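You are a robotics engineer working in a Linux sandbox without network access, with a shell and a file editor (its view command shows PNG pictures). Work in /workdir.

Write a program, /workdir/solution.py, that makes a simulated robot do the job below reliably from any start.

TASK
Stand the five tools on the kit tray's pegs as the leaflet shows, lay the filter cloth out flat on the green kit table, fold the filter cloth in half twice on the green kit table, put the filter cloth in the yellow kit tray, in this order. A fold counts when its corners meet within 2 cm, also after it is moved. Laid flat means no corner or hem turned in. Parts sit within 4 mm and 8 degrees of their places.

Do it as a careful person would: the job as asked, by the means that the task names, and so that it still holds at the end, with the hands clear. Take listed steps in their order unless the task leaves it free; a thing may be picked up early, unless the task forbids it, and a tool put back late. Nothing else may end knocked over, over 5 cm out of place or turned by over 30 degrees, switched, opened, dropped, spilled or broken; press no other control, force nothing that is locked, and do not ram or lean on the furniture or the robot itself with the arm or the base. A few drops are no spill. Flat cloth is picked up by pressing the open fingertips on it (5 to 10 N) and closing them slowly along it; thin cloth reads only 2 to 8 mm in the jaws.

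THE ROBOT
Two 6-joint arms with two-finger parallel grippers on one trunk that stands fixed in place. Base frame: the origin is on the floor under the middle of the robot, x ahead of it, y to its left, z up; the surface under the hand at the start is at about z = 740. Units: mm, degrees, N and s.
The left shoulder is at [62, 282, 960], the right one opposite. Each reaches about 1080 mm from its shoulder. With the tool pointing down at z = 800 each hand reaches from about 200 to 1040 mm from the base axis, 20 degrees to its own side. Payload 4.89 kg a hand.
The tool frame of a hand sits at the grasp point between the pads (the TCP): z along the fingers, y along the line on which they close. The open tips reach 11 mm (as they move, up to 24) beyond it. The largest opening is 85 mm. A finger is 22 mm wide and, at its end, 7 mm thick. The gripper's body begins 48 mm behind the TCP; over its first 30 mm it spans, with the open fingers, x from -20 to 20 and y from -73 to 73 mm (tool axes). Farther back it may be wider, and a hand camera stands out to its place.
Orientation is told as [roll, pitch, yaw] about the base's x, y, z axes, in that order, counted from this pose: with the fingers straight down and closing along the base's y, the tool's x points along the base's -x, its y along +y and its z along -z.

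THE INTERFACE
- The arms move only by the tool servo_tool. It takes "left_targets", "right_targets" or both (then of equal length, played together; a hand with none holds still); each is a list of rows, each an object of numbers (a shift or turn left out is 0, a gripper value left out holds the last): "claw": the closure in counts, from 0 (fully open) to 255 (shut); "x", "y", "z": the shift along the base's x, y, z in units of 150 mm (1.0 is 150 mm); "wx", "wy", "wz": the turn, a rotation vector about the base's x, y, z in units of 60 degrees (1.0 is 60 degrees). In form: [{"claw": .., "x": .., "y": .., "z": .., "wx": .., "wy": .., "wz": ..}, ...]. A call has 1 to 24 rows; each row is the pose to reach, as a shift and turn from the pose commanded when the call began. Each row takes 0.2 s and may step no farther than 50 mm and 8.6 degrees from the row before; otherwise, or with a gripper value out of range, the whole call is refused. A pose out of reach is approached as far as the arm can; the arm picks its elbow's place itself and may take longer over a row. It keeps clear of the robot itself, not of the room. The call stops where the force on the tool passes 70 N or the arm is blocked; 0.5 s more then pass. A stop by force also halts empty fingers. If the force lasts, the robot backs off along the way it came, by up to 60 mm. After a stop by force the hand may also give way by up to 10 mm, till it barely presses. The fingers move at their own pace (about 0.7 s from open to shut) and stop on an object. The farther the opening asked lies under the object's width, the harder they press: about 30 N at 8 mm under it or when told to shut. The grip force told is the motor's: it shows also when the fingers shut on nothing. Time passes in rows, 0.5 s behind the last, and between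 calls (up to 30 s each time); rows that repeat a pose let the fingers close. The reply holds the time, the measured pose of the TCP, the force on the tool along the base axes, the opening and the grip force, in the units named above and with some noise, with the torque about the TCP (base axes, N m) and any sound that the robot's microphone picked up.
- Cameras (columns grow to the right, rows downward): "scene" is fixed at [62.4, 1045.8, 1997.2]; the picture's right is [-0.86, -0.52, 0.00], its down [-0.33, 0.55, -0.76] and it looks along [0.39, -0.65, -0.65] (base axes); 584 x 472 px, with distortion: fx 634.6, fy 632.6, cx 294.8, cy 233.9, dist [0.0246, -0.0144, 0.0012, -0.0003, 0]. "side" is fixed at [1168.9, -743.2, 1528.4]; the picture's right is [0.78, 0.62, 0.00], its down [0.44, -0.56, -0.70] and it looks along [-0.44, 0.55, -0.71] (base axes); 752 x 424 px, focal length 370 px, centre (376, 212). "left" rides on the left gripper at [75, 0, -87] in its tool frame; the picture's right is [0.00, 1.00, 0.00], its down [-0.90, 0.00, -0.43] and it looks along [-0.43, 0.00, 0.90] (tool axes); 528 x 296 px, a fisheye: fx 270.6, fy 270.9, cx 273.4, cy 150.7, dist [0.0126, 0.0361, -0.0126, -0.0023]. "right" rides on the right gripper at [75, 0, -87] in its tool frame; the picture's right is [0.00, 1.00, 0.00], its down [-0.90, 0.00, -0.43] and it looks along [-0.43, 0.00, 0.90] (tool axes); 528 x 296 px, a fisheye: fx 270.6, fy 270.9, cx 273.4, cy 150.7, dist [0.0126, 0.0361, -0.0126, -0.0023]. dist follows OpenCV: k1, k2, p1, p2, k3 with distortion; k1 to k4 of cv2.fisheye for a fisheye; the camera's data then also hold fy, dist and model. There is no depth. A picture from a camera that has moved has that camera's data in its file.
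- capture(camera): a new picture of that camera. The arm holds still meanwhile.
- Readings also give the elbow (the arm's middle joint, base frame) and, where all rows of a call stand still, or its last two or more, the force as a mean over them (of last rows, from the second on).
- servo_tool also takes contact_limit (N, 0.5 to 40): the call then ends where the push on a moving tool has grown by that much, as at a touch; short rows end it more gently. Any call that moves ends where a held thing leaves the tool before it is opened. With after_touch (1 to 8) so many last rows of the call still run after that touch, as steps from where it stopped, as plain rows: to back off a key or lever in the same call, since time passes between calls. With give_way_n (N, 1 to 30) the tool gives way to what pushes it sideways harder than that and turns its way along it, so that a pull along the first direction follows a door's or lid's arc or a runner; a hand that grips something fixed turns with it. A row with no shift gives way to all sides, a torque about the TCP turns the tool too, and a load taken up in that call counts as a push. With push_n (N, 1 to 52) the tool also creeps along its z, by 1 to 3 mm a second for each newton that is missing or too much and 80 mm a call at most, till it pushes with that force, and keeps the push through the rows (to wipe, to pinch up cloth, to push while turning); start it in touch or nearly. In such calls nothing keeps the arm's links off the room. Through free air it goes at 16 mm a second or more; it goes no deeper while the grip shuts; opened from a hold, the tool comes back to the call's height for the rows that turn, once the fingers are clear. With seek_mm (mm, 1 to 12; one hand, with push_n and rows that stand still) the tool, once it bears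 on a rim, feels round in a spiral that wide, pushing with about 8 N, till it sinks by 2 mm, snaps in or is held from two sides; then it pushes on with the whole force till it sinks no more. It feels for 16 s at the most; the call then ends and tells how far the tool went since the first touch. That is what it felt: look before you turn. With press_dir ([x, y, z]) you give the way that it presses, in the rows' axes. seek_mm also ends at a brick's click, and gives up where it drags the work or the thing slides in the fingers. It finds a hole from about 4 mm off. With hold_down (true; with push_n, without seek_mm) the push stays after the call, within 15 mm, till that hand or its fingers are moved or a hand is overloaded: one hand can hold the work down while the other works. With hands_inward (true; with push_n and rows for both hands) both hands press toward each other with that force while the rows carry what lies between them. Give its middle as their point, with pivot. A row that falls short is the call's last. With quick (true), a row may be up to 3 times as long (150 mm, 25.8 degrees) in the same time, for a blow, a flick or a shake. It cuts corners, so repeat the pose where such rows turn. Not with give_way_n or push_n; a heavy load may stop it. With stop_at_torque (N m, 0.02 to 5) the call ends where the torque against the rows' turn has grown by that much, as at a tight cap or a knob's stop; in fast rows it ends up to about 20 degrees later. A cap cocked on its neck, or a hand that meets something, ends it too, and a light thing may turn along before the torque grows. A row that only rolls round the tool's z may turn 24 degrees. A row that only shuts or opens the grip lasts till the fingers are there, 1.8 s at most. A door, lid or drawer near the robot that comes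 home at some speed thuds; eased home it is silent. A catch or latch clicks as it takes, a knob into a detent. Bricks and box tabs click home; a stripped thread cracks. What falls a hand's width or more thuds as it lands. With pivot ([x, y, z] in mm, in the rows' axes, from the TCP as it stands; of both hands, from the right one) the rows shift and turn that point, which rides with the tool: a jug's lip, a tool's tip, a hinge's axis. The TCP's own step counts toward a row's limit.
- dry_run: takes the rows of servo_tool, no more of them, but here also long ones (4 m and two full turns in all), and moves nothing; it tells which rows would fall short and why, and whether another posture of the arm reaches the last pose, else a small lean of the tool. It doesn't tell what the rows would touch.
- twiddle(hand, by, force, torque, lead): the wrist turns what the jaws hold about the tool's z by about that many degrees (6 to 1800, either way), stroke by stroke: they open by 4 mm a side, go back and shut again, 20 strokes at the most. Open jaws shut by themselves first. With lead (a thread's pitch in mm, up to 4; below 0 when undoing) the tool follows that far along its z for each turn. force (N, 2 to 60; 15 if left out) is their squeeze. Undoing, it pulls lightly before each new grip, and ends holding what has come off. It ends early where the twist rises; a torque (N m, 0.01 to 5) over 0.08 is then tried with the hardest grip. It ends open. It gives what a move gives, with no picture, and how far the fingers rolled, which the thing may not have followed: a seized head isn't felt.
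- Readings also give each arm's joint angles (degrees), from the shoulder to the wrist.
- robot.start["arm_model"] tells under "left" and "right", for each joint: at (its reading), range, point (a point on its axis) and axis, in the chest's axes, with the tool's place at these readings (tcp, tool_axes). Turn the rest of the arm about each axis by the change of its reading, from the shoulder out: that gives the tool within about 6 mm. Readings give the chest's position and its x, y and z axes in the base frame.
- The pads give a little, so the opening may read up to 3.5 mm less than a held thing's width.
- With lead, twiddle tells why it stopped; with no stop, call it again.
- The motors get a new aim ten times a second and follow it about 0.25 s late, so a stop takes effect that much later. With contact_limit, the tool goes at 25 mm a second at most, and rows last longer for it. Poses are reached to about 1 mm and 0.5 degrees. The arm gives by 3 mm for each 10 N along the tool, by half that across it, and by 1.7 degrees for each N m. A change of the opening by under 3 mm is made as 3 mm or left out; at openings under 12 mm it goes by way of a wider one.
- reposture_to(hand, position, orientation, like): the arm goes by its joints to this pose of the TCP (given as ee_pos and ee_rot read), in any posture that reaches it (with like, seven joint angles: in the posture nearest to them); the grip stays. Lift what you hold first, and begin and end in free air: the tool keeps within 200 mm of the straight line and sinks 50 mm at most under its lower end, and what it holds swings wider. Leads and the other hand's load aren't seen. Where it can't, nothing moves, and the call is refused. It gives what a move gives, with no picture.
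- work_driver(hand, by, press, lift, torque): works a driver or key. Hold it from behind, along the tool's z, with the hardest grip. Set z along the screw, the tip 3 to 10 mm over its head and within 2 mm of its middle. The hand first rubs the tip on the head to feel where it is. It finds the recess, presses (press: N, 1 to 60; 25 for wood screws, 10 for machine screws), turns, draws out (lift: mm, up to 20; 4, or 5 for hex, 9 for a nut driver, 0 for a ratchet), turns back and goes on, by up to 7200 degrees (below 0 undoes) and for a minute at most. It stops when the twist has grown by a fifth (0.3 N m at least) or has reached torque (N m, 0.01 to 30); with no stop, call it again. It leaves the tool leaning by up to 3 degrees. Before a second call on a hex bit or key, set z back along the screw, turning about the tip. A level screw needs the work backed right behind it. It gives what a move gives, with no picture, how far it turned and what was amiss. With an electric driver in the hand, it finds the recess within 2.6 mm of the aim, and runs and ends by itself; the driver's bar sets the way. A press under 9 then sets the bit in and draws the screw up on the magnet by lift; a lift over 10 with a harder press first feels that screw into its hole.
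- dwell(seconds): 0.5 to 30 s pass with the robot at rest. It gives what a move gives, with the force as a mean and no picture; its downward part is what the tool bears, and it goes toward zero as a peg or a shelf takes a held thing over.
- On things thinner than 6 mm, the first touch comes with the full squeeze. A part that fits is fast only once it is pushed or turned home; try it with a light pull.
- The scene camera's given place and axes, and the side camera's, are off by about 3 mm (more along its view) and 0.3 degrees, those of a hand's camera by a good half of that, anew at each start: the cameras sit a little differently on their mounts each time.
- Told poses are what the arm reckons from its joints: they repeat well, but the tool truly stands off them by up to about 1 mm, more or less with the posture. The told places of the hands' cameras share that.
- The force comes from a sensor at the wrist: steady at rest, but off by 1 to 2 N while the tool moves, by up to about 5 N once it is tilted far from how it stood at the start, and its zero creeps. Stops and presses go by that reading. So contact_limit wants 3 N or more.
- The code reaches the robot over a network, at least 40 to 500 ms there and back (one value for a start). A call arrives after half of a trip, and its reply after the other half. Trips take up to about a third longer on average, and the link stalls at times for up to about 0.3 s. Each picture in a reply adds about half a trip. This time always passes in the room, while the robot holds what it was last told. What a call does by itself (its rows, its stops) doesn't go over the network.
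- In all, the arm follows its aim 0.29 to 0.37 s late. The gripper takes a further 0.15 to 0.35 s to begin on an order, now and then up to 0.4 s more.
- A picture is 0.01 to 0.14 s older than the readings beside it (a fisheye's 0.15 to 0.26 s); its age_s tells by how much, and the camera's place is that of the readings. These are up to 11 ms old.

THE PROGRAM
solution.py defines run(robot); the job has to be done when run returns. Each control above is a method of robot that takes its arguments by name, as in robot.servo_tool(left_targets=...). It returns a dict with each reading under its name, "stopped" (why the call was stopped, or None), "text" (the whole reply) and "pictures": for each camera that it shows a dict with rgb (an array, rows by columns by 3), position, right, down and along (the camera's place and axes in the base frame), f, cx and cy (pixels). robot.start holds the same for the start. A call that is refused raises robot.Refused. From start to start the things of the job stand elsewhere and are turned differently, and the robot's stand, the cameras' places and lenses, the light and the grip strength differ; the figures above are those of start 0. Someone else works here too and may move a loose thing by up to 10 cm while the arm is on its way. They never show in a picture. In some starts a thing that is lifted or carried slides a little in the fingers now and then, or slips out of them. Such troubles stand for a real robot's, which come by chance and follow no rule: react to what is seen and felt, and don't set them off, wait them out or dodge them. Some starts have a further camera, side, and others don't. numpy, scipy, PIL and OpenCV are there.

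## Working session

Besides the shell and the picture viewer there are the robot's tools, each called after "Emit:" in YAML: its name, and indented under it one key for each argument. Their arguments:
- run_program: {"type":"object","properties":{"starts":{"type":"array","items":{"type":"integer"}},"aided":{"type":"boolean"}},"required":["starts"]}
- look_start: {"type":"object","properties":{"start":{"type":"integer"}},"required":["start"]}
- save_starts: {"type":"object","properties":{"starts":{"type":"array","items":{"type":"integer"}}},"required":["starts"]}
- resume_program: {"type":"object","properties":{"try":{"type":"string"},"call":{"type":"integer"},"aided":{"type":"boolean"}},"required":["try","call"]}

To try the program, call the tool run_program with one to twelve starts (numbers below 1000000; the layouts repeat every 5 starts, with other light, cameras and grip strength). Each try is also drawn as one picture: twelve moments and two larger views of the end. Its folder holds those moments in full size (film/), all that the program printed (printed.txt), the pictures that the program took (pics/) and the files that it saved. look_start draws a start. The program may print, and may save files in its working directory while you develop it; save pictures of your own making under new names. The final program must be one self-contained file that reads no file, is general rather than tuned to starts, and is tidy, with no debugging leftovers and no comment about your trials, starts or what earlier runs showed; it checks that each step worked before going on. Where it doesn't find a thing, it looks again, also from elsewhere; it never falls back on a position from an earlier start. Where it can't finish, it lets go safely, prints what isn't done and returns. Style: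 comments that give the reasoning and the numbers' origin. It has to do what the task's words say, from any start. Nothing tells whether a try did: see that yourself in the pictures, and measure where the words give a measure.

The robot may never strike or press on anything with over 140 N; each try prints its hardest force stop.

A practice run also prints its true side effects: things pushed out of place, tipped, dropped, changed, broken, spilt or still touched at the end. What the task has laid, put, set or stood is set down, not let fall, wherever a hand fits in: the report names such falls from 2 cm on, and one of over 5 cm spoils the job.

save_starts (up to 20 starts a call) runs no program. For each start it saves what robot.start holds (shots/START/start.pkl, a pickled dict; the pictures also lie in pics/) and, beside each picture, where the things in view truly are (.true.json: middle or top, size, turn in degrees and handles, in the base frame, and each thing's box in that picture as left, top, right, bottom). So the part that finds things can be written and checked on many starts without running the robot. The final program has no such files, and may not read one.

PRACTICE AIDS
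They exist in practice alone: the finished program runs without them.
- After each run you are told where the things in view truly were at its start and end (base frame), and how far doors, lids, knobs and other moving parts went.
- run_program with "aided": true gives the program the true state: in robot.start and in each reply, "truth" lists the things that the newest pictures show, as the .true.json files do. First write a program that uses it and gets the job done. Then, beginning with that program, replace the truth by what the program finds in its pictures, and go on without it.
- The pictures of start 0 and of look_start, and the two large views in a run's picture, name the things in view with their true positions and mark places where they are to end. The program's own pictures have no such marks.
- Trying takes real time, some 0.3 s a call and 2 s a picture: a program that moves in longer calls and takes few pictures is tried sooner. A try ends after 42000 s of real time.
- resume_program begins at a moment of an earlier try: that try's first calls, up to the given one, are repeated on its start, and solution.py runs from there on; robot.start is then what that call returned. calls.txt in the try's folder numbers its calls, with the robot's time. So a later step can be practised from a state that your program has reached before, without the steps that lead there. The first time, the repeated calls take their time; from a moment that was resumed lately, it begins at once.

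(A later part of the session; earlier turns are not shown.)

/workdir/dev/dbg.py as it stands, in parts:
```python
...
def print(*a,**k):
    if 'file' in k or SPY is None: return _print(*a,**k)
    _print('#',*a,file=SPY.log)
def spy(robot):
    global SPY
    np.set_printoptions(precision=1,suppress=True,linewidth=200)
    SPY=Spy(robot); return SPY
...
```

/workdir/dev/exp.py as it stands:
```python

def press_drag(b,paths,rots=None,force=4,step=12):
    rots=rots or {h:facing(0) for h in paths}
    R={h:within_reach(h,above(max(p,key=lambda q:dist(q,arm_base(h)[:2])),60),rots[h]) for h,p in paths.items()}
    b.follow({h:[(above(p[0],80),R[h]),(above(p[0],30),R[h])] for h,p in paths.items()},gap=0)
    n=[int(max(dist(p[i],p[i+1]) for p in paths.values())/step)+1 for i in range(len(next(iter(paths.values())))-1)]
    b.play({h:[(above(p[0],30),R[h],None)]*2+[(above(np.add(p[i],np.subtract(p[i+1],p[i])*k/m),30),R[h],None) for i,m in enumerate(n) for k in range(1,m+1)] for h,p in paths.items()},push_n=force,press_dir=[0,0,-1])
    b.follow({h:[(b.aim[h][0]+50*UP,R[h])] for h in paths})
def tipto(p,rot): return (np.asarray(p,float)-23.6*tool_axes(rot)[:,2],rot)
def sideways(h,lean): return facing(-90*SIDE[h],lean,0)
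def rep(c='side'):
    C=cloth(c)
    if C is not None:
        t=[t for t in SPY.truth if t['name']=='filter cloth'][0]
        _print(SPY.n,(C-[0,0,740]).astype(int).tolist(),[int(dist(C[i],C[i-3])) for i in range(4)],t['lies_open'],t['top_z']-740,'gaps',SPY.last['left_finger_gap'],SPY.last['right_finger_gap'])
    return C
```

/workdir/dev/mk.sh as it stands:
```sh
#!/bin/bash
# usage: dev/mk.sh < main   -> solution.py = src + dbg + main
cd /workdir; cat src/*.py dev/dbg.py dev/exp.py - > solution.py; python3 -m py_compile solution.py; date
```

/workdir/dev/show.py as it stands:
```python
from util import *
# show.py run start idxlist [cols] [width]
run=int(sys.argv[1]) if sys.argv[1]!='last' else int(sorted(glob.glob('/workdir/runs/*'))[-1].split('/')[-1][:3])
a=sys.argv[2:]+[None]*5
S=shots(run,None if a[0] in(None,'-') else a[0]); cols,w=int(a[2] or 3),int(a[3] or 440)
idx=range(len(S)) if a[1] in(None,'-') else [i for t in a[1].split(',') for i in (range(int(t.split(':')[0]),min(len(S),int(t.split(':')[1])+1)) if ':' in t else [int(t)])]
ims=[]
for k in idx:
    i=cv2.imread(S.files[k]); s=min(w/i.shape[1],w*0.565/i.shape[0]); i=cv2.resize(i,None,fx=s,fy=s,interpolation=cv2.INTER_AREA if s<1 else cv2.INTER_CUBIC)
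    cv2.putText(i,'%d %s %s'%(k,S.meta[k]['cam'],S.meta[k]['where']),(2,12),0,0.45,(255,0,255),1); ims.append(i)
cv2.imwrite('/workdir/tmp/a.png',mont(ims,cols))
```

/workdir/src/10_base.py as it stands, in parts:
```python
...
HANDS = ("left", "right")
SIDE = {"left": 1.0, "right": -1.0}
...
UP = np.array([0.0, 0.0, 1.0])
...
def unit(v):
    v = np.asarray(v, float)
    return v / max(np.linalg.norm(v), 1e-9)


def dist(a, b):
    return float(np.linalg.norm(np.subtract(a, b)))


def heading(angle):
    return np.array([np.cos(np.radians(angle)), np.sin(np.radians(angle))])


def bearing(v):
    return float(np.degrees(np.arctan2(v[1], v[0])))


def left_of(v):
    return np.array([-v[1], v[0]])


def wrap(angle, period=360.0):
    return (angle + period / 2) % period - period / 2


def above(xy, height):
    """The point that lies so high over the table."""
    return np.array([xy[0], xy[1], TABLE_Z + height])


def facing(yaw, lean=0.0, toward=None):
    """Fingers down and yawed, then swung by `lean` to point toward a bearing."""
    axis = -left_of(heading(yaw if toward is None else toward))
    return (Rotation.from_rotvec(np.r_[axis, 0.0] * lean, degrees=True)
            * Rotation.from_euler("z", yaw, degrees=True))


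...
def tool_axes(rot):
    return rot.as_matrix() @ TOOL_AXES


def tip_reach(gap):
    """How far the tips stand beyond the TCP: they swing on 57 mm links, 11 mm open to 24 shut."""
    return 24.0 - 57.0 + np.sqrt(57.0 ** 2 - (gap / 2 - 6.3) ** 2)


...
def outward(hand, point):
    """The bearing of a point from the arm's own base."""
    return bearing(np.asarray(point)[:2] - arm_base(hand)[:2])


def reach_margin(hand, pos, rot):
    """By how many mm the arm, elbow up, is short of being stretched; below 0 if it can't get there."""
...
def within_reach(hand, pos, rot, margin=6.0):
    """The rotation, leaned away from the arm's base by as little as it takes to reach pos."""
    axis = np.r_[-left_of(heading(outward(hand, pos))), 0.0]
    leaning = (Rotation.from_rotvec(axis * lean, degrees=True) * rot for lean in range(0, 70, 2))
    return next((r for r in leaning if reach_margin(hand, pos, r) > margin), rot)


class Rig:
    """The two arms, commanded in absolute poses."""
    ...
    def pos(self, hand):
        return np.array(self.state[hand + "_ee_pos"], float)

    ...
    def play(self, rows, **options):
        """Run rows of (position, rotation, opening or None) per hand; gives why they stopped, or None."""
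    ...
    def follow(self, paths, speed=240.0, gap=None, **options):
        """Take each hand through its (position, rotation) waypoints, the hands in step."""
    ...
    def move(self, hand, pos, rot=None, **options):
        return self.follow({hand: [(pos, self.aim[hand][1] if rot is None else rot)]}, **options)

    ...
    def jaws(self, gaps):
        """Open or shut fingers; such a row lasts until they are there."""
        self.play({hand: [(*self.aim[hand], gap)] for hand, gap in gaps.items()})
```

View /workdir/tmp/a.png

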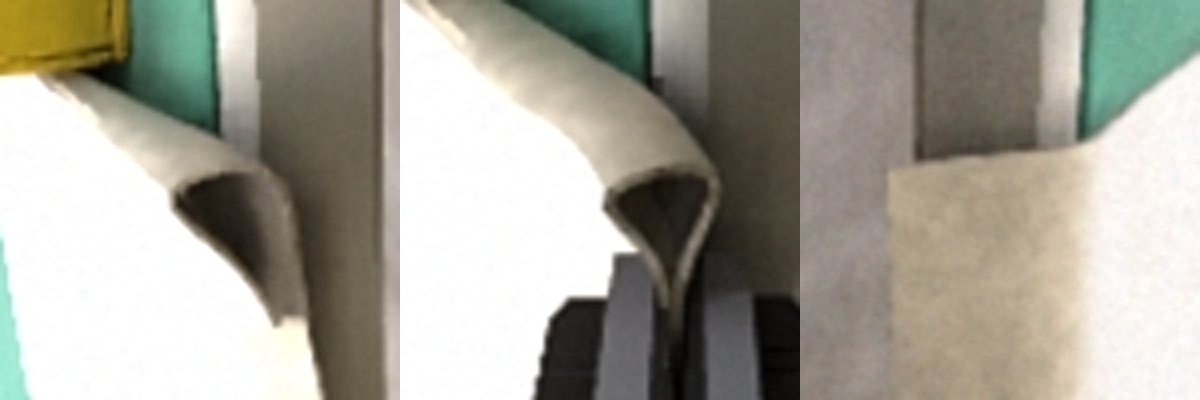

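```bash
cd /workdir; cat > tmp/mj.py <<'E'
import mujoco,time,numpy as np,sys
def build(nx,ny,dt,young,solver,sc,integ='Euler'):
    return mujoco.MjModel.from_xml_string(f'''<mujoco><option timestep="{dt}" solver="{solver}" tolerance="1e-6" iterations="40" integrator="{integ}" viscosity="0.0"/><size memory="200M"/>
<worldbody><geom type="box" size=".36 .64 .02" pos=".959 -.1 -.02" friction="0.6"/>
<flexcomp name="c" type="grid" dim="2" count="{nx} {ny} 1" spacing="{.29/(nx-1)} {.345/(ny-1)} .01" pos=".715 -.1 .0015" radius="0.001" mass="0.03">
<edge equality="true" damping="0.001" solref="{2*dt} 1"/><contact selfcollide="{sc}" internal="false" solref="{2*dt} 1" friction="0.6"/><elasticity young="{young}" poisson="0" thickness="0.001" elastic2d="bend" damping="0"/></flexcomp></worldbody></mujoco>''')
for a in [(13,15,.002,5e4,'CG','auto'),(13,15,.002,5e5,'CG','auto'),(17,20,.002,5e4,'CG','auto')]:
    m=build(*a); d=mujoco.MjData(m); t=time.time(); n=int(.5/a[2]); mujoco.mj_step(m,d,n)
    print(a,(time.time()-t)/.5,d.ncon,np.round(d.flexvert_xpos[0]*1000))
E
python3 tmp/mj.py; lscpu | grep -i 'model name'; pip list 2>/dev/null | tr -s ' ' | tr '\n' ';'
```

```text
(13, 15, 0.002, 50000.0, 'CG', 'auto') 0.8408527374267578 50 [ 618. -271.  -39.]
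(13, 15, 0.002, 500000.0, 'CG', 'auto') 0.6235289573669434 50 [ 601. -271.  -47.]
(17, 20, 0.002, 50000.0, 'CG', 'auto') 0.8919639587402344 50 [ 592. -267.  -54.]bash: lscpu: command not found
```

```bash
cd /workdir; cat >> dev/exp.py <<'E'
def pinch_rot(h,p,inward):
    c=[(lean+0.05*abs(wrap(yaw-outward(h,p))),facing(yaw,s*lean)) for yaw in (bearing(inward)+90,bearing(inward)-90) for s in (1,-1) for lean in range(0,45,3) if reach_margin(h,above(p,90),facing(yaw,s*lean))>6]
    return min(c,key=lambda t:t[0])[1]
def tips(p,hgt,rot,gap):
    A=tool_axes(rot); return (above(p,hgt+11*abs(A[2,0])+(gap/2+7)*abs(A[2,1]))-tip_reach(gap)*A[:,2],rot)
def hem_pinch(b,G,span=40,out=2,push=7):
    R={h:pinch_rot(h,*g) for h,g in G.items()}
    mid=lambda h,g:G[h][0]+G[h][1]*(span-out-g/2)
    b.follow({h:[tips(mid(h,span),60,R[h],span),tips(mid(h,span),6,R[h],span)] for h in G},gap=span)
    gs=[span]*2+list(np.linspace(span,0,7)[1:])
    b.play({h:[(*tips(mid(h,g0),6,R[h],span),g) for g0,g in zip([span]+gs,gs+[0])] for h in G},push_n=push,press_dir=[0,0,-1])
    return R
def look(b,h,xy,hgt=150,yaw=0,lean=0):
    p=above(xy,hgt); b.move(h,p,within_reach(h,p,facing(yaw,lean)),gap=85); return rep(h)
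E
dev/mk.sh <<'E'
def run(robot):
    b=Rig(spy(robot))
    C=np.array([[919,34],[630,3.]]); a=unit(C[0]-C[1]); inn=-left_of(a)
    G={'left':(C[0]-16*a,inn),'right':(C[1]+16*a,inn)}
    R=hem_pinch(b,G)
    rep('left'); rep('right')
    L=250
    b.follow({h:[tips(G[h][0]+inn*(38+(L-76)*s),z,within_reach(h,above(G[h][0]+inn*L*s,z+30),R[h]),0) for s,z in ((.1,35),(.3,70),(.5,85),(.75,65),(.95,30),(1,8))] for h in G},speed=150)
    rep('left'); rep('right')
    b.jaws({h:40 for h in G})
    b.follow({h:[(b.aim[h][0]+60*UP,within_reach(h,b.aim[h][0]+60*UP,b.aim[h][1]))] for h in G},gap=85)
    rep('left'); rep('right')
E
```

```text
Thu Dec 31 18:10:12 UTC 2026
```

Emit:
resume_program:
  try: "runs/007_start0"
  call: 46
  aided: true

```text
start 0: the program ran to its end; ended at 99 s after 11 calls; force stops 0; side effects: none; picture: runs/012_start0/film.png
truly, at the start (base frame, mm): crevice tool middle [763.0, 327.0, 807.0], turned -56.0 degrees; blower cone middle [661.0, 285.0, 792.0], turned -100.0 degrees; dusting brush middle [749.0, 252.0, 778.0], turned -87.0 degrees; stepped adaptor middle [661.0, 145.0, 781.0], turned -68.0 degrees; upholstery tool middle [760.0, 167.0, 777.0], turned -64.0 degrees; filter cloth middle [940.0, 253.0, 772.0], its own corners [[887.0, 219.0, 749.0], [941.0, 145.0, 749.0], [999.0, 251.0, 765.0], [958.0, 372.0, 774.0]], 19% lying open; green kit table top [965.0, -100.0, 740.0], turned -90.0 degrees; yellow kit tray top [762.0, -425.0, 744.0], turned -90.0 degrees; kit tray middle [805.0, -425.0, 755.0], turned -90.0 degrees
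truly, at the end (base frame, mm): crevice tool middle [763.0, 327.0, 807.0], turned -56.0 degrees; blower cone middle [661.0, 285.0, 792.0], turned -100.0 degrees; dusting brush middle [749.0, 252.0, 778.0], turned -87.0 degrees; stepped adaptor middle [661.0, 145.0, 781.0], turned -68.0 degrees; upholstery tool middle [760.0, 167.0, 777.0], turned -64.0 degrees; filter cloth middle [800.0, -199.0, 743.0], its own corners [[938.0, -175.0, 763.0], [653.0, -211.0, 750.0], [661.0, -274.0, 743.0], [942.0, -264.0, 765.0]], 52% lying open; green kit table top [965.0, -100.0, 740.0], turned -90.0 degrees; yellow kit tray top [762.0, -426.0, 744.0], turned -90.0 degrees; kit tray middle [805.0, -426.0, 755.0], turned -90.0 degrees; tool kit leaflet middle [1130.0, -370.0, 873.0], turned -94.0 degrees; cloth bin middle [963.0, 254.0, 762.0], turned -80.0 degrees
3 [[918, -3, 10], [637, -33, 2], [660, -274, 3], [942, -263, 24]] [282, 242, 282, 261] 0.79 28.0 gaps 2.7 2.4
4 [[918, -3, 10], [637, -33, 2], [660, -274, 3], [942, -263, 24]] [282, 242, 282, 261] 0.79 28.0 gaps 2.7 2.4
6 [[932, -172, 30], [654, -204, 14], [661, -274, 3], [942, -264, 25]] [280, 71, 282, 92] 0.51 32.0 gaps 2.4 2.4
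7 [[932, -172, 30], [654, -204, 14], [661, -274, 3], [942, -264, 25]] [280, 71, 282, 92] 0.51 32.0 gaps 2.4 2.4
10 [[938, -175, 23], [653, -211, 10], [661, -274, 3], [942, -264, 25]] [287, 63, 282, 89] 0.52 25.0 gaps 85.2 84.8
11 [[938, -175, 23], [653, -211, 10], [661, -274, 3], [942, -264, 25]] [287, 63, 282, 89] 0.52 25.0 gaps 85.2 84.8
```

```bash
cd /workdir; cut -c1-170 runs/012_start0/log.txt | grep -v PIC; python3 dev/show.py last - - 3 440
```

```text
1 t88/18 hem_pinch L [901.8,15.3,29.9] [0,-6,6] F[1,1,-1] g40.0 R [647.4,-12.2,28.9] [0,0,6] F[0,-1,0] g40.0
2 t91/48 hem_pinch L [904.3,-4.4,25.9] [0,-6,6] F[0,2,6] g2.7 R [650.1,-31.7,25.4] [0,0,6] F[-1,1,8] g2.4
5 t95/95  L [913.5,-169.4,39.9] [-19,-25,11] F[0,1,0] g2.4 R [667.2,-203.4,37.1] [0,0,6] F[0,0,0] g2.4 left hand out of reach, approached as far as the arm can: row 15 (r
8 t97/117 jaws L [913.8,-169.2,39.8] [-19,-25,12] F[0,1,-1] g39.6 R [667.3,-203.3,37.1] [0,0,6] F[-1,-1,0] g39.6
9 t99/122  L [914.0,-168.8,100.0] [-23,-28,13] F[0,1,-1] g85.2 R [667.4,-203.2,97.5] [0,0,6] F[0,-1,0] g84.8
```

View /workdir/tmp/a.png

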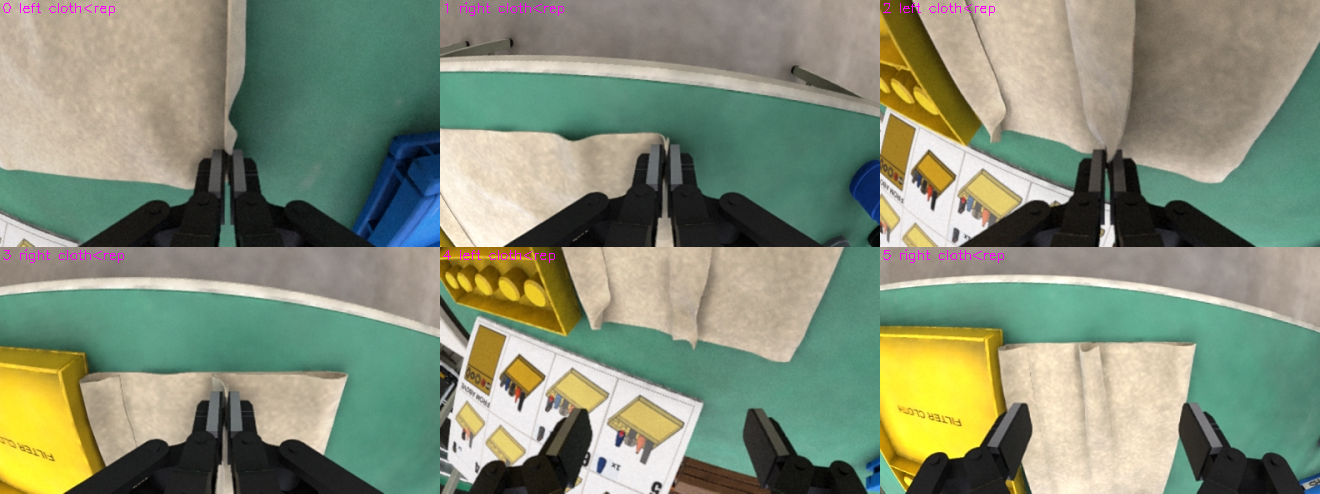

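```bash
cd /workdir
cat >> dev/exp.py <<'E'
def unpinch(b,G,span=44,push=5):
    R={h:b.aim[h][1] for h in G}
    gs=[None]*2+list(np.linspace(0,span,7)[1:])+[span]
    b.play({h:[(*tips(G[h][0]-G[h][1]*(g0 or 0)/2,6,R[h],0),g) for g0,g in zip([0]+gs,gs)] for h in G},push_n=push,press_dir=[0,0,-1])
    b.follow({h:[(b.aim[h][0]+60*UP,within_reach(h,b.aim[h][0]+60*UP,R[h]))] for h in G})
E
dev/mk.sh <<'E'
def run(robot):
    b=Rig(spy(robot))
    C=np.array([[919,34],[630,3.]]); a=unit(C[0]-C[1]); inn=-left_of(a)
    G={'left':(C[0]-16*a+10*inn,inn),'right':(C[1]+16*a+6*inn,inn)}
    R=hem_pinch(b,G,out=0)
    rep('left')
    b.follow({h:[tips(G[h][0]+inn*s,z,within_reach(h,above(G[h][0]+inn*s,z+30),R[h],15),0) for s,z in ((70,110),(50,40),(32,6))] for h in G},speed=150)
    rep('left'); rep('right')
    unpinch(b,{h:(G[h][0]+32*inn,inn) for h in G})
    b.jaws({h:85 for h in G})
    rep('left'); rep('right')
E
```

```text
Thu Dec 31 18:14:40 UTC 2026
```

Emit:
resume_program:
  try: "runs/007_start0"
  call: 46
  aided: true

```text
start 0: the program ran to its end; ended at 105 s after 11 calls; force stops 0; side effects: none; picture: runs/013_start0/film.png
truly, at the start (base frame, mm): crevice tool middle [763.0, 327.0, 807.0], turned -56.0 degrees; blower cone middle [661.0, 285.0, 792.0], turned -100.0 degrees; dusting brush middle [749.0, 252.0, 778.0], turned -87.0 degrees; stepped adaptor middle [661.0, 145.0, 781.0], turned -68.0 degrees; upholstery tool middle [760.0, 167.0, 777.0], turned -64.0 degrees; filter cloth middle [940.0, 253.0, 772.0], its own corners [[887.0, 219.0, 749.0], [941.0, 145.0, 749.0], [999.0, 251.0, 765.0], [958.0, 372.0, 774.0]], 19% lying open; green kit table top [965.0, -100.0, 740.0], turned -90.0 degrees; yellow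 kit tray top [762.0, -425.0, 744.0], turned -90.0 degrees; kit tray middle [805.0, -425.0, 755.0], turned -90.0 degrees
truly, at the end (base frame, mm): crevice tool middle [763.0, 327.0, 807.0], turned -56.0 degrees; blower cone middle [661.0, 285.0, 792.0], turned -100.0 degrees; dusting brush middle [749.0, 252.0, 778.0], turned -87.0 degrees; stepped adaptor middle [661.0, 145.0, 781.0], turned -68.0 degrees; upholstery tool middle [760.0, 167.0, 777.0], turned -64.0 degrees; filter cloth middle [793.0, -141.0, 742.0], its own corners [[920.0, 45.0, 741.0], [627.0, 10.0, 741.0], [660.0, -269.0, 743.0], [941.0, -256.0, 764.0]], 89% lying open; green kit table top [965.0, -100.0, 740.0], turned -90.0 degrees; yellow kit tray top [762.0, -426.0, 744.0], turned -90.0 degrees; cloth bin middle [963.0, 254.0, 762.0], turned -80.0 degrees; tool kit leaflet middle [1130.0, -370.0, 873.0], turned -94.0 degrees
3 [[923, 3, 1], [635, -24, 1], [660, -271, 3], [942, -259, 24]] [289, 248, 283, 263] 0.8 24.0 gaps 2.4 2.4
5 [[922, 4, 1], [633, -20, 1], [660, -270, 3], [941, -258, 24]] [289, 251, 282, 263] 0.79 26.0 gaps 2.4 2.4
6 [[922, 4, 1], [633, -20, 1], [660, -270, 3], [941, -258, 24]] [289, 251, 282, 263] 0.79 26.0 gaps 2.4 2.4
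10 [[920, 45, 1], [627, 10, 1], [660, -269, 3], [941, -256, 24]] [295, 280, 282, 302] 0.89 24.0 gaps 85.2 85.2
11 [[920, 45, 1], [627, 10, 1], [660, -269, 3], [941, -256, 24]] [295, 280, 282, 302] 0.89 24.0 gaps 85.2 85.2
```

```bash
cd /workdir; cut -c1-170 runs/013_start0/log.txt | grep -v PIC; python3 dev/show.py last - - 3 440
```

```text
1 t88/20 hem_pinch L [903.4,2.2,28.9] [0,-6,6] F[0,1,-1] g40.0 R [648.3,-20.0,29.1] [0,0,6] F[0,0,0] g40.0
2 t91/54 hem_pinch L [904.6,-11.1,26.0] [0,-7,6] F[1,2,6] g2.4 R [651.0,-36.6,25.5] [0,0,6] F[-1,2,8] g2.4 left hand out of reach, approached as far as the arm can: row 8
4 t94/99  L [903.0,-9.2,26.9] [-3,-10,7] F[0,0,2] g2.4 R [649.8,-33.5,25.9] [0,0,6] F[-1,0,0] g2.4
7 t101/194 unpinch L [901.0,12.4,25.9] [-3,-11,7] F[0,2,1] g43.5 R [646.6,-12.1,23.6] [0,0,6] F[0,-1,2] g43.5
8 t103/205 unpinch L [900.4,12.9,86.5] [-4,-11,7] F[0,1,-1] g43.5 R [646.7,-11.9,82.4] [0,0,6] F[0,0,0] g43.5
9 t105/209 jaws L [900.4,12.9,86.4] [-3,-11,7] F[0,1,-1] g85.2 R [646.7,-11.8,82.5] [0,0,6] F[0,0,0] g85.2
```

View /workdir/tmp/a.png

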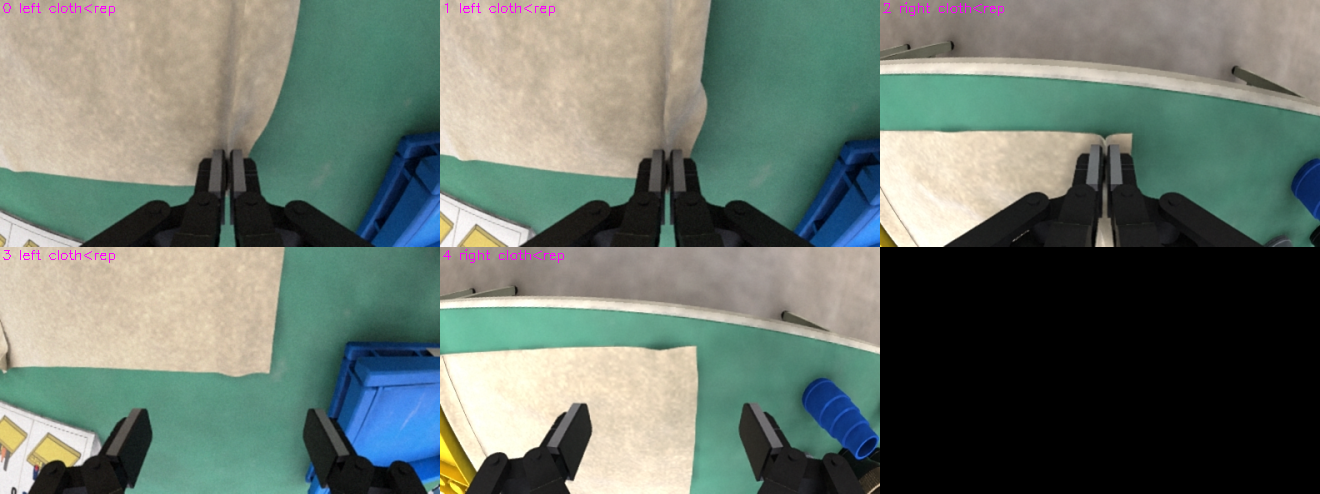

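```bash
cd /workdir
dev/mk.sh <<'E'
def run(robot):
    b=Rig(spy(robot))
    C=np.array([[919,34],[630,3.]]); a=unit(C[0]-C[1]); inn=-left_of(a)
    b.follow({'left':[(above((760,60),130),facing(0)),(above((650,0),100),facing(0))],'right':[(above((900,-200),100),facing(0,10))]*2})
    G={'right':(C[0]-16*a+8*inn,inn),'left':(C[1]+16*a+8*inn,inn)}
    R=hem_pinch(b,G,out=0)
    W=dist(b.pos('left')[:2],b.pos('right')[:2]); a0=bearing(-inn)
    def pose(h,mid,ang,z):
        p=np.array(mid)+SIDE[h]*W/2*left_of(heading(ang)); r=facing(ang-90)
        return tips(p,z,within_reach(h,above(p,z+24),r,10),0)
    m=(G['left'][0]+G['right'][0])/2+40*inn
    b.follow({h:[pose(h,m+[-30,-60],a0,100),pose(h,(680,-130),a0/2,250),pose(h,(600,-135),0,370)] for h in G},speed=200)
    rep('side')
    b.follow({h:[pose(h,(560,-135),0,370),pose(h,(560,-135),0,80),pose(h,(600,-135),0,40),pose(h,(790,-135),0,30),pose(h,(850,-135),0,20),pose(h,(850,-135),0,5)] for h in G},speed=200)
    rep('side')
    unpinch(b,{h:(b.aim[h][0][:2],np.array([-1.,0])) for h in G})
    press_drag(b,{'left':[(880,-25),(950,-25)],'right':[(880,-245),(950,-245)]},{h:facing(-90) for h in HANDS})
    b.follow({'left':[(above((800,0),200),facing(-90)),(above((700,250),250),facing(0))],'right':[(above((800,-245),200),facing(-90)),(above((800,-135),300),facing(0,-10))]},gap=85)
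    rep('right'); rep('side')
E
```

```text
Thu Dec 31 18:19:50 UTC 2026
```

Emit:
resume_program:
  try: "runs/007_start0"
  call: 46
  aided: true

```text
start 0: the program ran to its end; ended at 121 s after 15 calls; force stops 0; side effects: none; picture: runs/014_start0/film.png
truly, at the start (base frame, mm): crevice tool middle [763.0, 327.0, 807.0], turned -56.0 degrees; blower cone middle [661.0, 285.0, 792.0], turned -100.0 degrees; dusting brush middle [749.0, 252.0, 778.0], turned -87.0 degrees; stepped adaptor middle [661.0, 145.0, 781.0], turned -68.0 degrees; upholstery tool middle [760.0, 167.0, 777.0], turned -64.0 degrees; filter cloth middle [940.0, 253.0, 772.0], its own corners [[887.0, 219.0, 749.0], [941.0, 145.0, 749.0], [999.0, 251.0, 765.0], [958.0, 372.0, 774.0]], 19% lying open; green kit table top [965.0, -100.0, 740.0], turned -90.0 degrees; yellow kit tray top [762.0, -425.0, 744.0], turned -90.0 degrees; kit tray middle [805.0, -425.0, 755.0], turned -90.0 degrees
truly, at the end (base frame, mm): crevice tool middle [763.0, 327.0, 807.0], turned -56.0 degrees; blower cone middle [661.0, 285.0, 792.0], turned -100.0 degrees; dusting brush middle [749.0, 252.0, 778.0], turned -87.0 degrees; stepped adaptor middle [661.0, 145.0, 781.0], turned -68.0 degrees; upholstery tool middle [760.0, 167.0, 777.0], turned -64.0 degrees; filter cloth middle [779.0, -140.0, 741.0], its own corners [[960.0, -281.0, 741.0], [951.0, 11.0, 741.0], [599.0, 2.0, 741.0], [613.0, -291.0, 741.0]], 100% lying open; green kit table top [965.0, -100.0, 740.0], turned -90.0 degrees; yellow kit tray top [762.0, -426.0, 744.0], turned -90.0 degrees; cloth bin middle [963.0, 254.0, 762.0], turned -80.0 degrees; kit tray middle [805.0, -426.0, 755.0],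 turned -90.0 degrees
5 [[611, -278, 350], [605, 5, 352], [578, 12, 56], [616, -270, 63]] [283, 297, 284, 287] 0.08 379.0 gaps 2.4 2.4
7 [[866, -281, 1], [865, 5, 1], [584, 12, -57], [608, -275, -48]] [286, 287, 288, 262] 0.78 26.0 gaps 2.4 2.4
14 [[960, -281, 1], [951, 11, 1], [599, 2, 1], [613, -291, 1]] [292, 352, 293, 347] 1.0 8.0 gaps 85.2 84.8
15 [[960, -281, 1], [951, 11, 1], [599, 2, 1], [613, -291, 1]] [292, 352, 293, 347] 1.0 8.0 gaps 85.2 84.8
```

```bash
cd /workdir; cut -c1-200 runs/014_start0/log.txt | grep -v PIC; python3 dev/show.py last - - 2 560
```

```text
1 t88/15  L [649.3,1.1,99.3] [0,0,0] F[1,1,0] g84.8 R [900.3,-199.0,99.4] [0,-10,0] F[0,0,0] g85.2
2 t90/24 hem_pinch L [648.2,-21.4,27.5] [0,0,6] F[0,1,-1] g40.0 R [901.3,4.7,30.9] [0,-12,6] F[0,0,-1] g40.5
3 t93/56 hem_pinch L [650.7,-41.6,25.5] [0,0,6] F[0,2,8] g3.2 R [903.4,-13.5,26.2] [0,-12,6] F[-1,2,7] g2.7
4 t97/111  L [599.3,-8.5,390.2] [0,0,-90] F[0,1,-1] g2.4 R [600.1,-263.5,388.6] [0,0,-90] F[0,0,0] g2.4
6 t101/171  L [850.0,-7.8,25.7] [0,0,-90] F[0,0,1] g2.4 R [851.4,-263.9,27.1] [0,0,-90] F[-2,-1,7] g2.4
8 t109/246 unpinch L [871.2,-8.3,25.8] [0,0,-90] F[0,0,0] g44.0 R [872.0,-263.3,23.4] [0,0,-90] F[-2,-1,4] g44.0
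9 t110/256 unpinch L [871.9,-7.8,85.7] [2,-1,-90] F[0,1,-1] g44.0 R [872.1,-264.2,81.9] [0,0,-90] F[-1,0,0] g44.0
10 t112/272 press_drag L [880.8,-24.7,30.1] [18,-9,-91] F[0,2,0] g0.0 R [880.6,-245.0,28.4] [0,0,-90] F[0,0,0] g0.0
11 t115/300 press_drag L [950.0,-24.8,26.5] [18,-9,-91] F[-1,1,6] g0.0 R [950.2,-245.4,25.5] [0,0,-90] F[-2,-1,5] g0.0
12 t116/312 press_drag L [950.2,-25.0,73.5] [18,-9,-91] F[0,1,-1] g0.0 R [950.7,-245.4,72.7] [0,0,-90] F[-1,0,0] g0.0
13 t121/327  L [700.5,249.4,247.6] [0,0,0] F[1,0,0] g85.2 R [799.9,-135.4,297.0] [0,10,0] F[0,-1,0] g84.8
```

View /workdir/tmp/a.png

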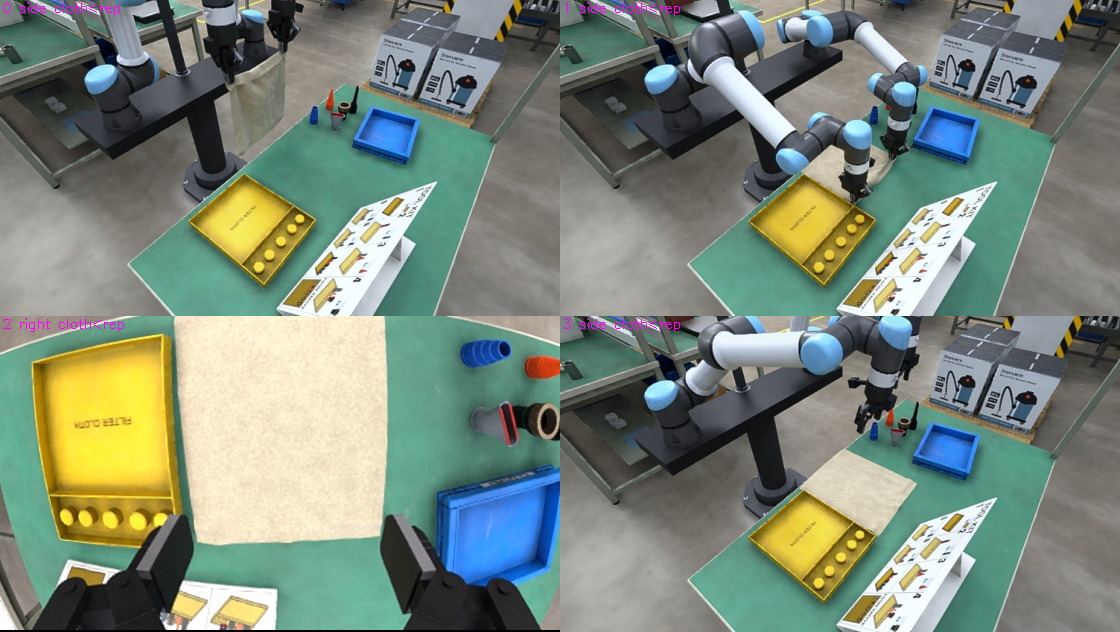

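```bash
cd /workdir
tail -3 runs/014_start0/calls.txt
dev/mk.sh <<'E'
def run(robot):
    b=Rig(spy(robot))
    C=np.array([[960,-281],[951,11],[599,2],[613,-291.]]); a=unit(C[1]-C[0]); inn=left_of(a)
    G={'right':(C[0]+18*a,inn),'left':(C[1]-22*a,inn)}
    R={'left':facing(-88,34),'right':facing(-88)}
    b.follow({h:[(above((800,G[h][0][1]+30*SIDE[h]),150),facing(-88)),tips(G[h][0]+10*inn,40,R[h],30)] for h in G},gap=30)
    S={'left':26,'right':20}
    mid=lambda h,g:G[h][0]+G[h][1]*(S[h]-g/2)
    b.follow({h:[tips(mid(h,30),5,R[h],30)] for h in G})
    gs=[30,30,24,18,12,6,0]
    b.play({h:[(*tips(mid(h,g0),5,R[h],30),g) for g0,g in zip([30]+gs,gs+[0])] for h in G},push_n=7,press_dir=[0,0,-1])
    rep('left'); rep('right')
    E={'right':C[3]+18*a,'left':C[2]-22*a}
    def pose(h,s,z):
        p0=mid(h,0); p1=E[h]-10*inn
        return tips(p0+(p1-p0)*s,z,facing(-88,34*max(0,1-2.5*s)*(h=='left')),0)
    b.follow({h:[pose(h,s,z) for s,z in ((.1,30),(.3,55),(.5,65),(.75,50),(.93,20),(1,7))] for h in G},speed=150)
    rep('left'); rep('right')
    b.jaws({h:14 for h in G})
    rep('right')
    b.follow({h:[(b.aim[h][0]+np.r_[inn*40,0],b.aim[h][1]),(b.aim[h][0]+np.r_[inn*40,30],b.aim[h][1]),(b.aim[h][0]+[0,-50,50],b.aim[h][1])] for h in G},speed=100)
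    rep('left'); rep('right')
E
```

```text
59 120.9 s servo_tool
60 121.0 s capture
61 121.2 s capture
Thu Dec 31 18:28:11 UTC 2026
```

Emit:
resume_program:
  try: "runs/014_start0"
  call: 61
  aided: true

```text
start 0: the program ran to its end; ended at 140 s after 13 calls; force stops 0; side effects: none; picture: runs/015_start0/film.png
truly, at the start (base frame, mm): crevice tool middle [763.0, 327.0, 807.0], turned -56.0 degrees; blower cone middle [661.0, 285.0, 792.0], turned -100.0 degrees; dusting brush middle [749.0, 252.0, 778.0], turned -87.0 degrees; stepped adaptor middle [661.0, 145.0, 781.0], turned -68.0 degrees; upholstery tool middle [760.0, 167.0, 777.0], turned -64.0 degrees; filter cloth middle [940.0, 253.0, 772.0], its own corners [[887.0, 219.0, 749.0], [941.0, 145.0, 749.0], [999.0, 251.0, 765.0], [958.0, 372.0, 774.0]], 19% lying open; green kit table top [965.0, -100.0, 740.0], turned -90.0 degrees; yellow kit tray top [762.0, -425.0, 744.0], turned -90.0 degrees; kit tray middle [805.0, -425.0, 755.0], turned -90.0 degrees
truly, at the end (base frame, mm): crevice tool middle [763.0, 327.0, 807.0], turned -56.0 degrees; blower cone middle [661.0, 285.0, 792.0], turned -100.0 degrees; dusting brush middle [749.0, 252.0, 778.0], turned -87.0 degrees; stepped adaptor middle [661.0, 145.0, 781.0], turned -68.0 degrees; upholstery tool middle [760.0, 167.0, 777.0], turned -64.0 degrees; filter cloth middle [644.0, -135.0, 737.0], its own corners [[590.0, -289.0, 731.0], [570.0, 0.0, 702.0], [584.0, 0.0, 679.0], [595.0, -288.0, 717.0]], 43% lying open; green kit table top [965.0, -100.0, 740.0], turned -90.0 degrees; yellow kit tray top [762.0, -426.0, 744.0], turned -90.0 degrees; kit tray middle [805.0, -426.0, 755.0], turned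 -90.0 degrees
4 [[948, -275, 1], [927, 10, 1], [606, 5, 1], [620, -289, 1]] [285, 321, 294, 328] 0.93 20.0 gaps 2.4 1.5
5 [[948, -275, 1], [927, 10, 1], [606, 5, 1], [620, -289, 1]] [285, 321, 294, 328] 0.93 20.0 gaps 2.4 1.5
7 [[628, -287, 2], [609, 0, 11], [568, 2, -16], [605, -290, 1]] [287, 49, 294, 23] 0.5 20.0 gaps 2.4 1.5
8 [[628, -287, 2], [609, 0, 11], [571, 2, -19], [605, -290, 1]] [287, 48, 294, 23] 0.5 20.0 gaps 2.4 1.5
10 [[633, -287, 2], [615, -3, 8], [569, -2, -20], [611, -291, 1]] [284, 53, 292, 22] 0.5 20.0 gaps 14.5 13.6
12 [[590, -289, -9], [569, 0, -38], [581, 0, -61], [595, -288, -23]] [291, 25, 290, 14] 0.43 14.0 gaps 14.5 13.6
13 [[590, -289, -9], [570, 0, -38], [585, 0, -62], [595, -288, -23]] [291, 28, 290, 14] 0.43 14.0 gaps 14.5 13.6
```

```bash
cd /workdir; cut -c1-200 runs/015_start0/log.txt | grep -v PIC; python3 dev/show.py last - 0:3,5,6 3 440
```

```text
1 t126/441  L [940.1,2.3,65.6] [0,-34,-88] F[-1,1,0] g29.6 R [949.9,-262.3,63.1] [0,0,-88] F[-1,0,0] g30.4
2 t128/450  L [939.8,2.7,30.5] [0,-34,-88] F[0,2,1] g29.6 R [954.7,-262.5,28.5] [0,0,-88] F[-1,0,-1] g30.4
3 t130/491  L [925.6,2.0,27.4] [0,-34,-88] F[1,1,6] g2.4 R [940.6,-263.1,25.5] [0,0,-88] F[1,0,7] g1.5
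6 t134/568  L [608.6,-20.9,30.0] [0,0,-88] F[2,-1,8] g2.4 R [621.9,-272.3,27.0] [0,0,-88] F[0,2,0] g1.5
9 t137/626 jaws L [607.7,-21.6,31.5] [0,0,-88] F[0,1,0] g14.5 R [620.7,-272.9,27.0] [0,0,-88] F[0,-1,0] g13.6
11 t140/663  L [608.0,-70.2,75.8] [0,0,-88] F[0,0,-1] g14.5 R [621.6,-323.1,76.1] [0,0,-88] F[0,0,0] g13.6
```

View /workdir/tmp/a.png

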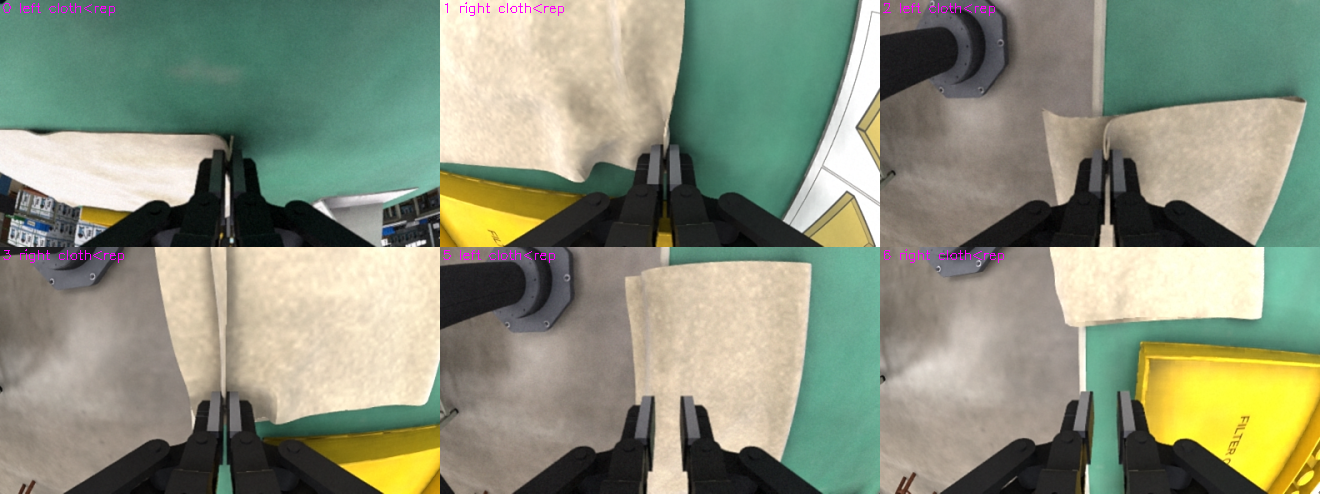

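```bash
cd /workdir
cat >> dev/exp.py <<'E'
def mid_pinch(b,P,R,span=40,push=7):
    b.follow({h:[tips(P[h],60,R[h],span),tips(P[h],7,R[h],span)] for h in P},gap=span)
    b.play({h:[(*b.aim[h],g) for g in [span]*2+list(np.linspace(span,0,6)[1:])] for h in P},push_n=push,press_dir=[0,0,-1])
def overview(b,xy,hgt=200):
    b.follow({'left':[(above(b.pos('left'),150),b.aim['left'][1]),(above((660,200),200),facing(-45))],'right':[(above(b.pos('right'),150),within_reach('right',above(b.pos('right'),150),b.aim['right'][1])),(above(np.add(xy,(35,0)),hgt),facing(0,-10))]},gap=85)
    return rep('right')[:,:2]
E
dev/mk.sh <<'E'
def run(robot):
    b=Rig(spy(robot))
    C=np.array([[960,-281],[951,11],[599,2],[613,-291.]]); a=unit(C[1]-C[0]+C[2]-C[3])
    P={'right':(C[0]+C[3])/2+18*a,'left':(C[1]+C[2])/2-18*a}; a0=bearing(a)
    mid_pinch(b,P,{h:facing(a0-180) for h in P})
    def pose(h,mid,ang,z):
        p=np.array(mid)+SIDE[h]*W/2*heading(ang)
        return tips(p,z,within_reach(h,above(p,z+24),ROT(h,ang),10),0)
    W=dist(*P.values()); m=sum(P.values())/2; ROT=lambda h,ang:facing(ang-180)
    b.follow({h:[pose(h,m,a0,190),pose(h,(763,-180),150,190),pose(h,(763,-250),180,175)] for h in P},speed=150)
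    rep('left')
    b.follow({h:[pose(h,(763,y),180,z) for y,z in ((-245,160),(-190,130),(-70,20),(-40,10))] for h in P},speed=150)
    b.jaws({h:20 for h in P})
    b.follow({h:[pose(h,(763,y),180,z) for y,z in ((-10,12),(-10,50))] for h in P},speed=150)
    C=overview(b,(763,-110))
    e=C.mean(0); a=left_of(unit(C[0]+C[3]-C[1]-C[2])); a0=bearing(a)
    P={'right':e+20*a,'left':e+140*a}; ROT=lambda h,ang:facing(ang-180*(h=='left'),15)
    b.follow({h:[tips(P[h]+[0,30*SIDE[h]],120,ROT(h,a0),40)] for h in P})
    mid_pinch(b,P,{h:ROT(h,a0) for h in P},span=45)
    W=dist(*P.values()); m=sum(P.values())/2
    b.follow({h:[pose(h,m,a0,145),pose(h,(630,-110),90,145)] for h in P},speed=150)
    rep('right')
    b.follow({h:[pose(h,(x,-110),90,z) for x,z in ((635,130),(690,100),(780,22),(800,14))] for h in P},speed=150)
    b.jaws({h:24 for h in P})
    b.follow({h:[pose(h,(x,-110),90,z) for x,z in ((830,16),(830,50))] for h in P},speed=150)
    C=overview(b,(750,-110),130); rep('side')
E
```

```text
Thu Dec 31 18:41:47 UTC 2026
```

Emit:
resume_program:
  try: "runs/014_start0"
  call: 61
  aided: true

```text
start 0: the program ran to its end; ended at 169 s after 20 calls; force stops 0; side effects: none; picture: runs/016_start0/film.png
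truly, at the start (base frame, mm): crevice tool middle [763.0, 327.0, 807.0], turned -56.0 degrees; blower cone middle [661.0, 285.0, 792.0], turned -100.0 degrees; dusting brush middle [749.0, 252.0, 778.0], turned -87.0 degrees; stepped adaptor middle [661.0, 145.0, 781.0], turned -68.0 degrees; upholstery tool middle [760.0, 167.0, 777.0], turned -64.0 degrees; filter cloth middle [940.0, 253.0, 772.0], its own corners [[887.0, 219.0, 749.0], [941.0, 145.0, 749.0], [999.0, 251.0, 765.0], [958.0, 372.0, 774.0]], 19% lying open; green kit table top [965.0, -100.0, 740.0], turned -90.0 degrees; yellow kit tray top [762.0, -425.0, 744.0], turned -90.0 degrees; kit tray middle [805.0, -425.0, 755.0], turned -90.0 degrees
truly, at the end (base frame, mm): crevice tool middle [763.0, 327.0, 807.0], turned -56.0 degrees; blower cone middle [661.0, 285.0, 792.0], turned -100.0 degrees; dusting brush middle [749.0, 252.0, 778.0], turned -87.0 degrees; stepped adaptor middle [661.0, 145.0, 781.0], turned -68.0 degrees; upholstery tool middle [760.0, 167.0, 777.0], turned -64.0 degrees; filter cloth middle [737.0, -96.0, 748.0], its own corners [[705.0, -142.0, 741.0], [639.0, -148.0, 745.0], [669.0, -190.0, 741.0], [702.0, -166.0, 755.0]], 28% lying open; green kit table top [965.0, -100.0, 740.0], turned -90.0 degrees; yellow kit tray top [762.0, -426.0, 744.0], turned -90.0 degrees; kit tray middle [805.0, -426.0, 755.0], turned -90.0 degrees; cloth bin middle [963.0, 254.0, 762.0], turned -80.0 degrees; tool kit leaflet middle [1130.0, -370.0, 873.0], turned -94.0 degrees
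4 [[911, -242, 10], [615, -242, 9], [615, -253, 8], [905, -245, 15]] [296, 11, 290, 8] 0.07 185.0 gaps 2.4 2.4
9 [[914, -197, 1], [616, -197, 1], [616, -203, 2], [910, -199, 1]] [298, 6, 294, 4] 0.51 15.0 gaps 85.2 85.2
14 [[673, -147, 1], [585, -117, -2], [613, -188, 9], [631, -176, 14]] [93, 77, 22, 52] 0.12 157.0 gaps 3.2 2.4
19 [[705, -142, 1], [639, -148, 5], [669, -190, 1], [702, -166, 15]] [66, 51, 43, 27] 0.28 25.0 gaps 84.8 84.8
20 [[705, -142, 1], [639, -148, 5], [669, -190, 1], [702, -166, 15]] [66, 51, 43, 27] 0.28 25.0 gaps 84.8 84.8
```

```bash
cd /workdir; cut -c1-200 runs/016_start0/log.txt | grep -v PIC; python3 dev/show.py last - 0:3 2 528
```

```text
1 t125/15 mid_pinch L [775.1,-10.8,29.3] [0,0,-88] F[1,1,0] g39.6 R [785.6,-267.5,29.4] [0,0,-87] F[-1,-1,0] g40.5
2 t134/98 mid_pinch L [775.3,-10.8,25.5] [0,0,-88] F[1,0,7] g2.4 R [787.0,-268.0,25.5] [0,0,-87] F[-2,0,6] g2.4
3 t139/156  L [634.5,-250.2,195.1] [0,0,0] F[0,0,-1] g2.4 R [890.9,-249.8,195.5] [0,0,0] F[-1,0,0] g2.4
5 t142/206  L [634.4,-40.4,30.1] [0,0,0] F[1,1,1] g2.4 R [889.8,-39.4,29.9] [0,0,0] F[-1,-1,1] g2.4
6 t144/224 jaws L [634.3,-40.4,30.1] [0,0,0] F[0,0,0] g20.4 R [889.8,-39.5,30.3] [0,0,0] F[-1,0,0] g20.4
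7 t145/237  L [634.6,-10.0,69.9] [0,0,0] F[0,1,-1] g20.4 R [888.8,-10.1,71.0] [2,-4,0] F[0,0,-1] g20.4
8 t147/243 overview L [659.1,199.9,196.3] [0,0,-45] F[0,1,0] g85.2 R [797.4,-110.0,196.6] [0,10,0] F[0,-1,0] g85.2
10 t151/255  L [762.2,-23.2,140.9] [0,-15,-90] F[0,1,0] g85.2 R [763.3,-214.5,141.0] [0,-15,91] F[0,0,0] g85.2
11 t152/263 mid_pinch L [762.7,-53.7,26.5] [0,-15,-90] F[0,1,1] g45.2 R [763.3,-184.1,27.3] [0,-15,90] F[0,0,0] g45.2
12 t157/329 mid_pinch L [763.2,-53.5,26.9] [0,-15,-90] F[1,0,7] g3.6 R [763.3,-184.5,28.1] [0,-15,90] F[0,1,5] g2.4
13 t159/376  L [629.3,-43.7,166.2] [0,-15,-90] F[0,0,0] g3.2 R [629.2,-175.6,167.2] [0,-14,90] F[0,0,-1] g2.4
15 t162/422  L [799.2,-43.3,36.1] [0,-15,-90] F[0,0,1] g3.2 R [800.0,-175.7,35.6] [0,-15,90] F[-1,1,0] g2.4
16 t163/440 jaws L [799.4,-43.5,35.1] [0,-15,-90] F[0,0,0] g24.5 R [799.8,-175.7,35.6] [0,-15,90] F[0,0,0] g24.5
17 t165/456  L [828.9,-43.9,71.5] [0,-15,-90] F[0,1,-1] g24.5 R [829.5,-175.8,71.7] [0,-15,90] F[0,0,0] g24.5
18 t168/466 overview L [659.1,200.3,196.0] [0,0,-45] F[0,0,-1] g84.8 R [784.3,-109.5,125.9] [0,10,0] F[0,0,0] g84.8
```

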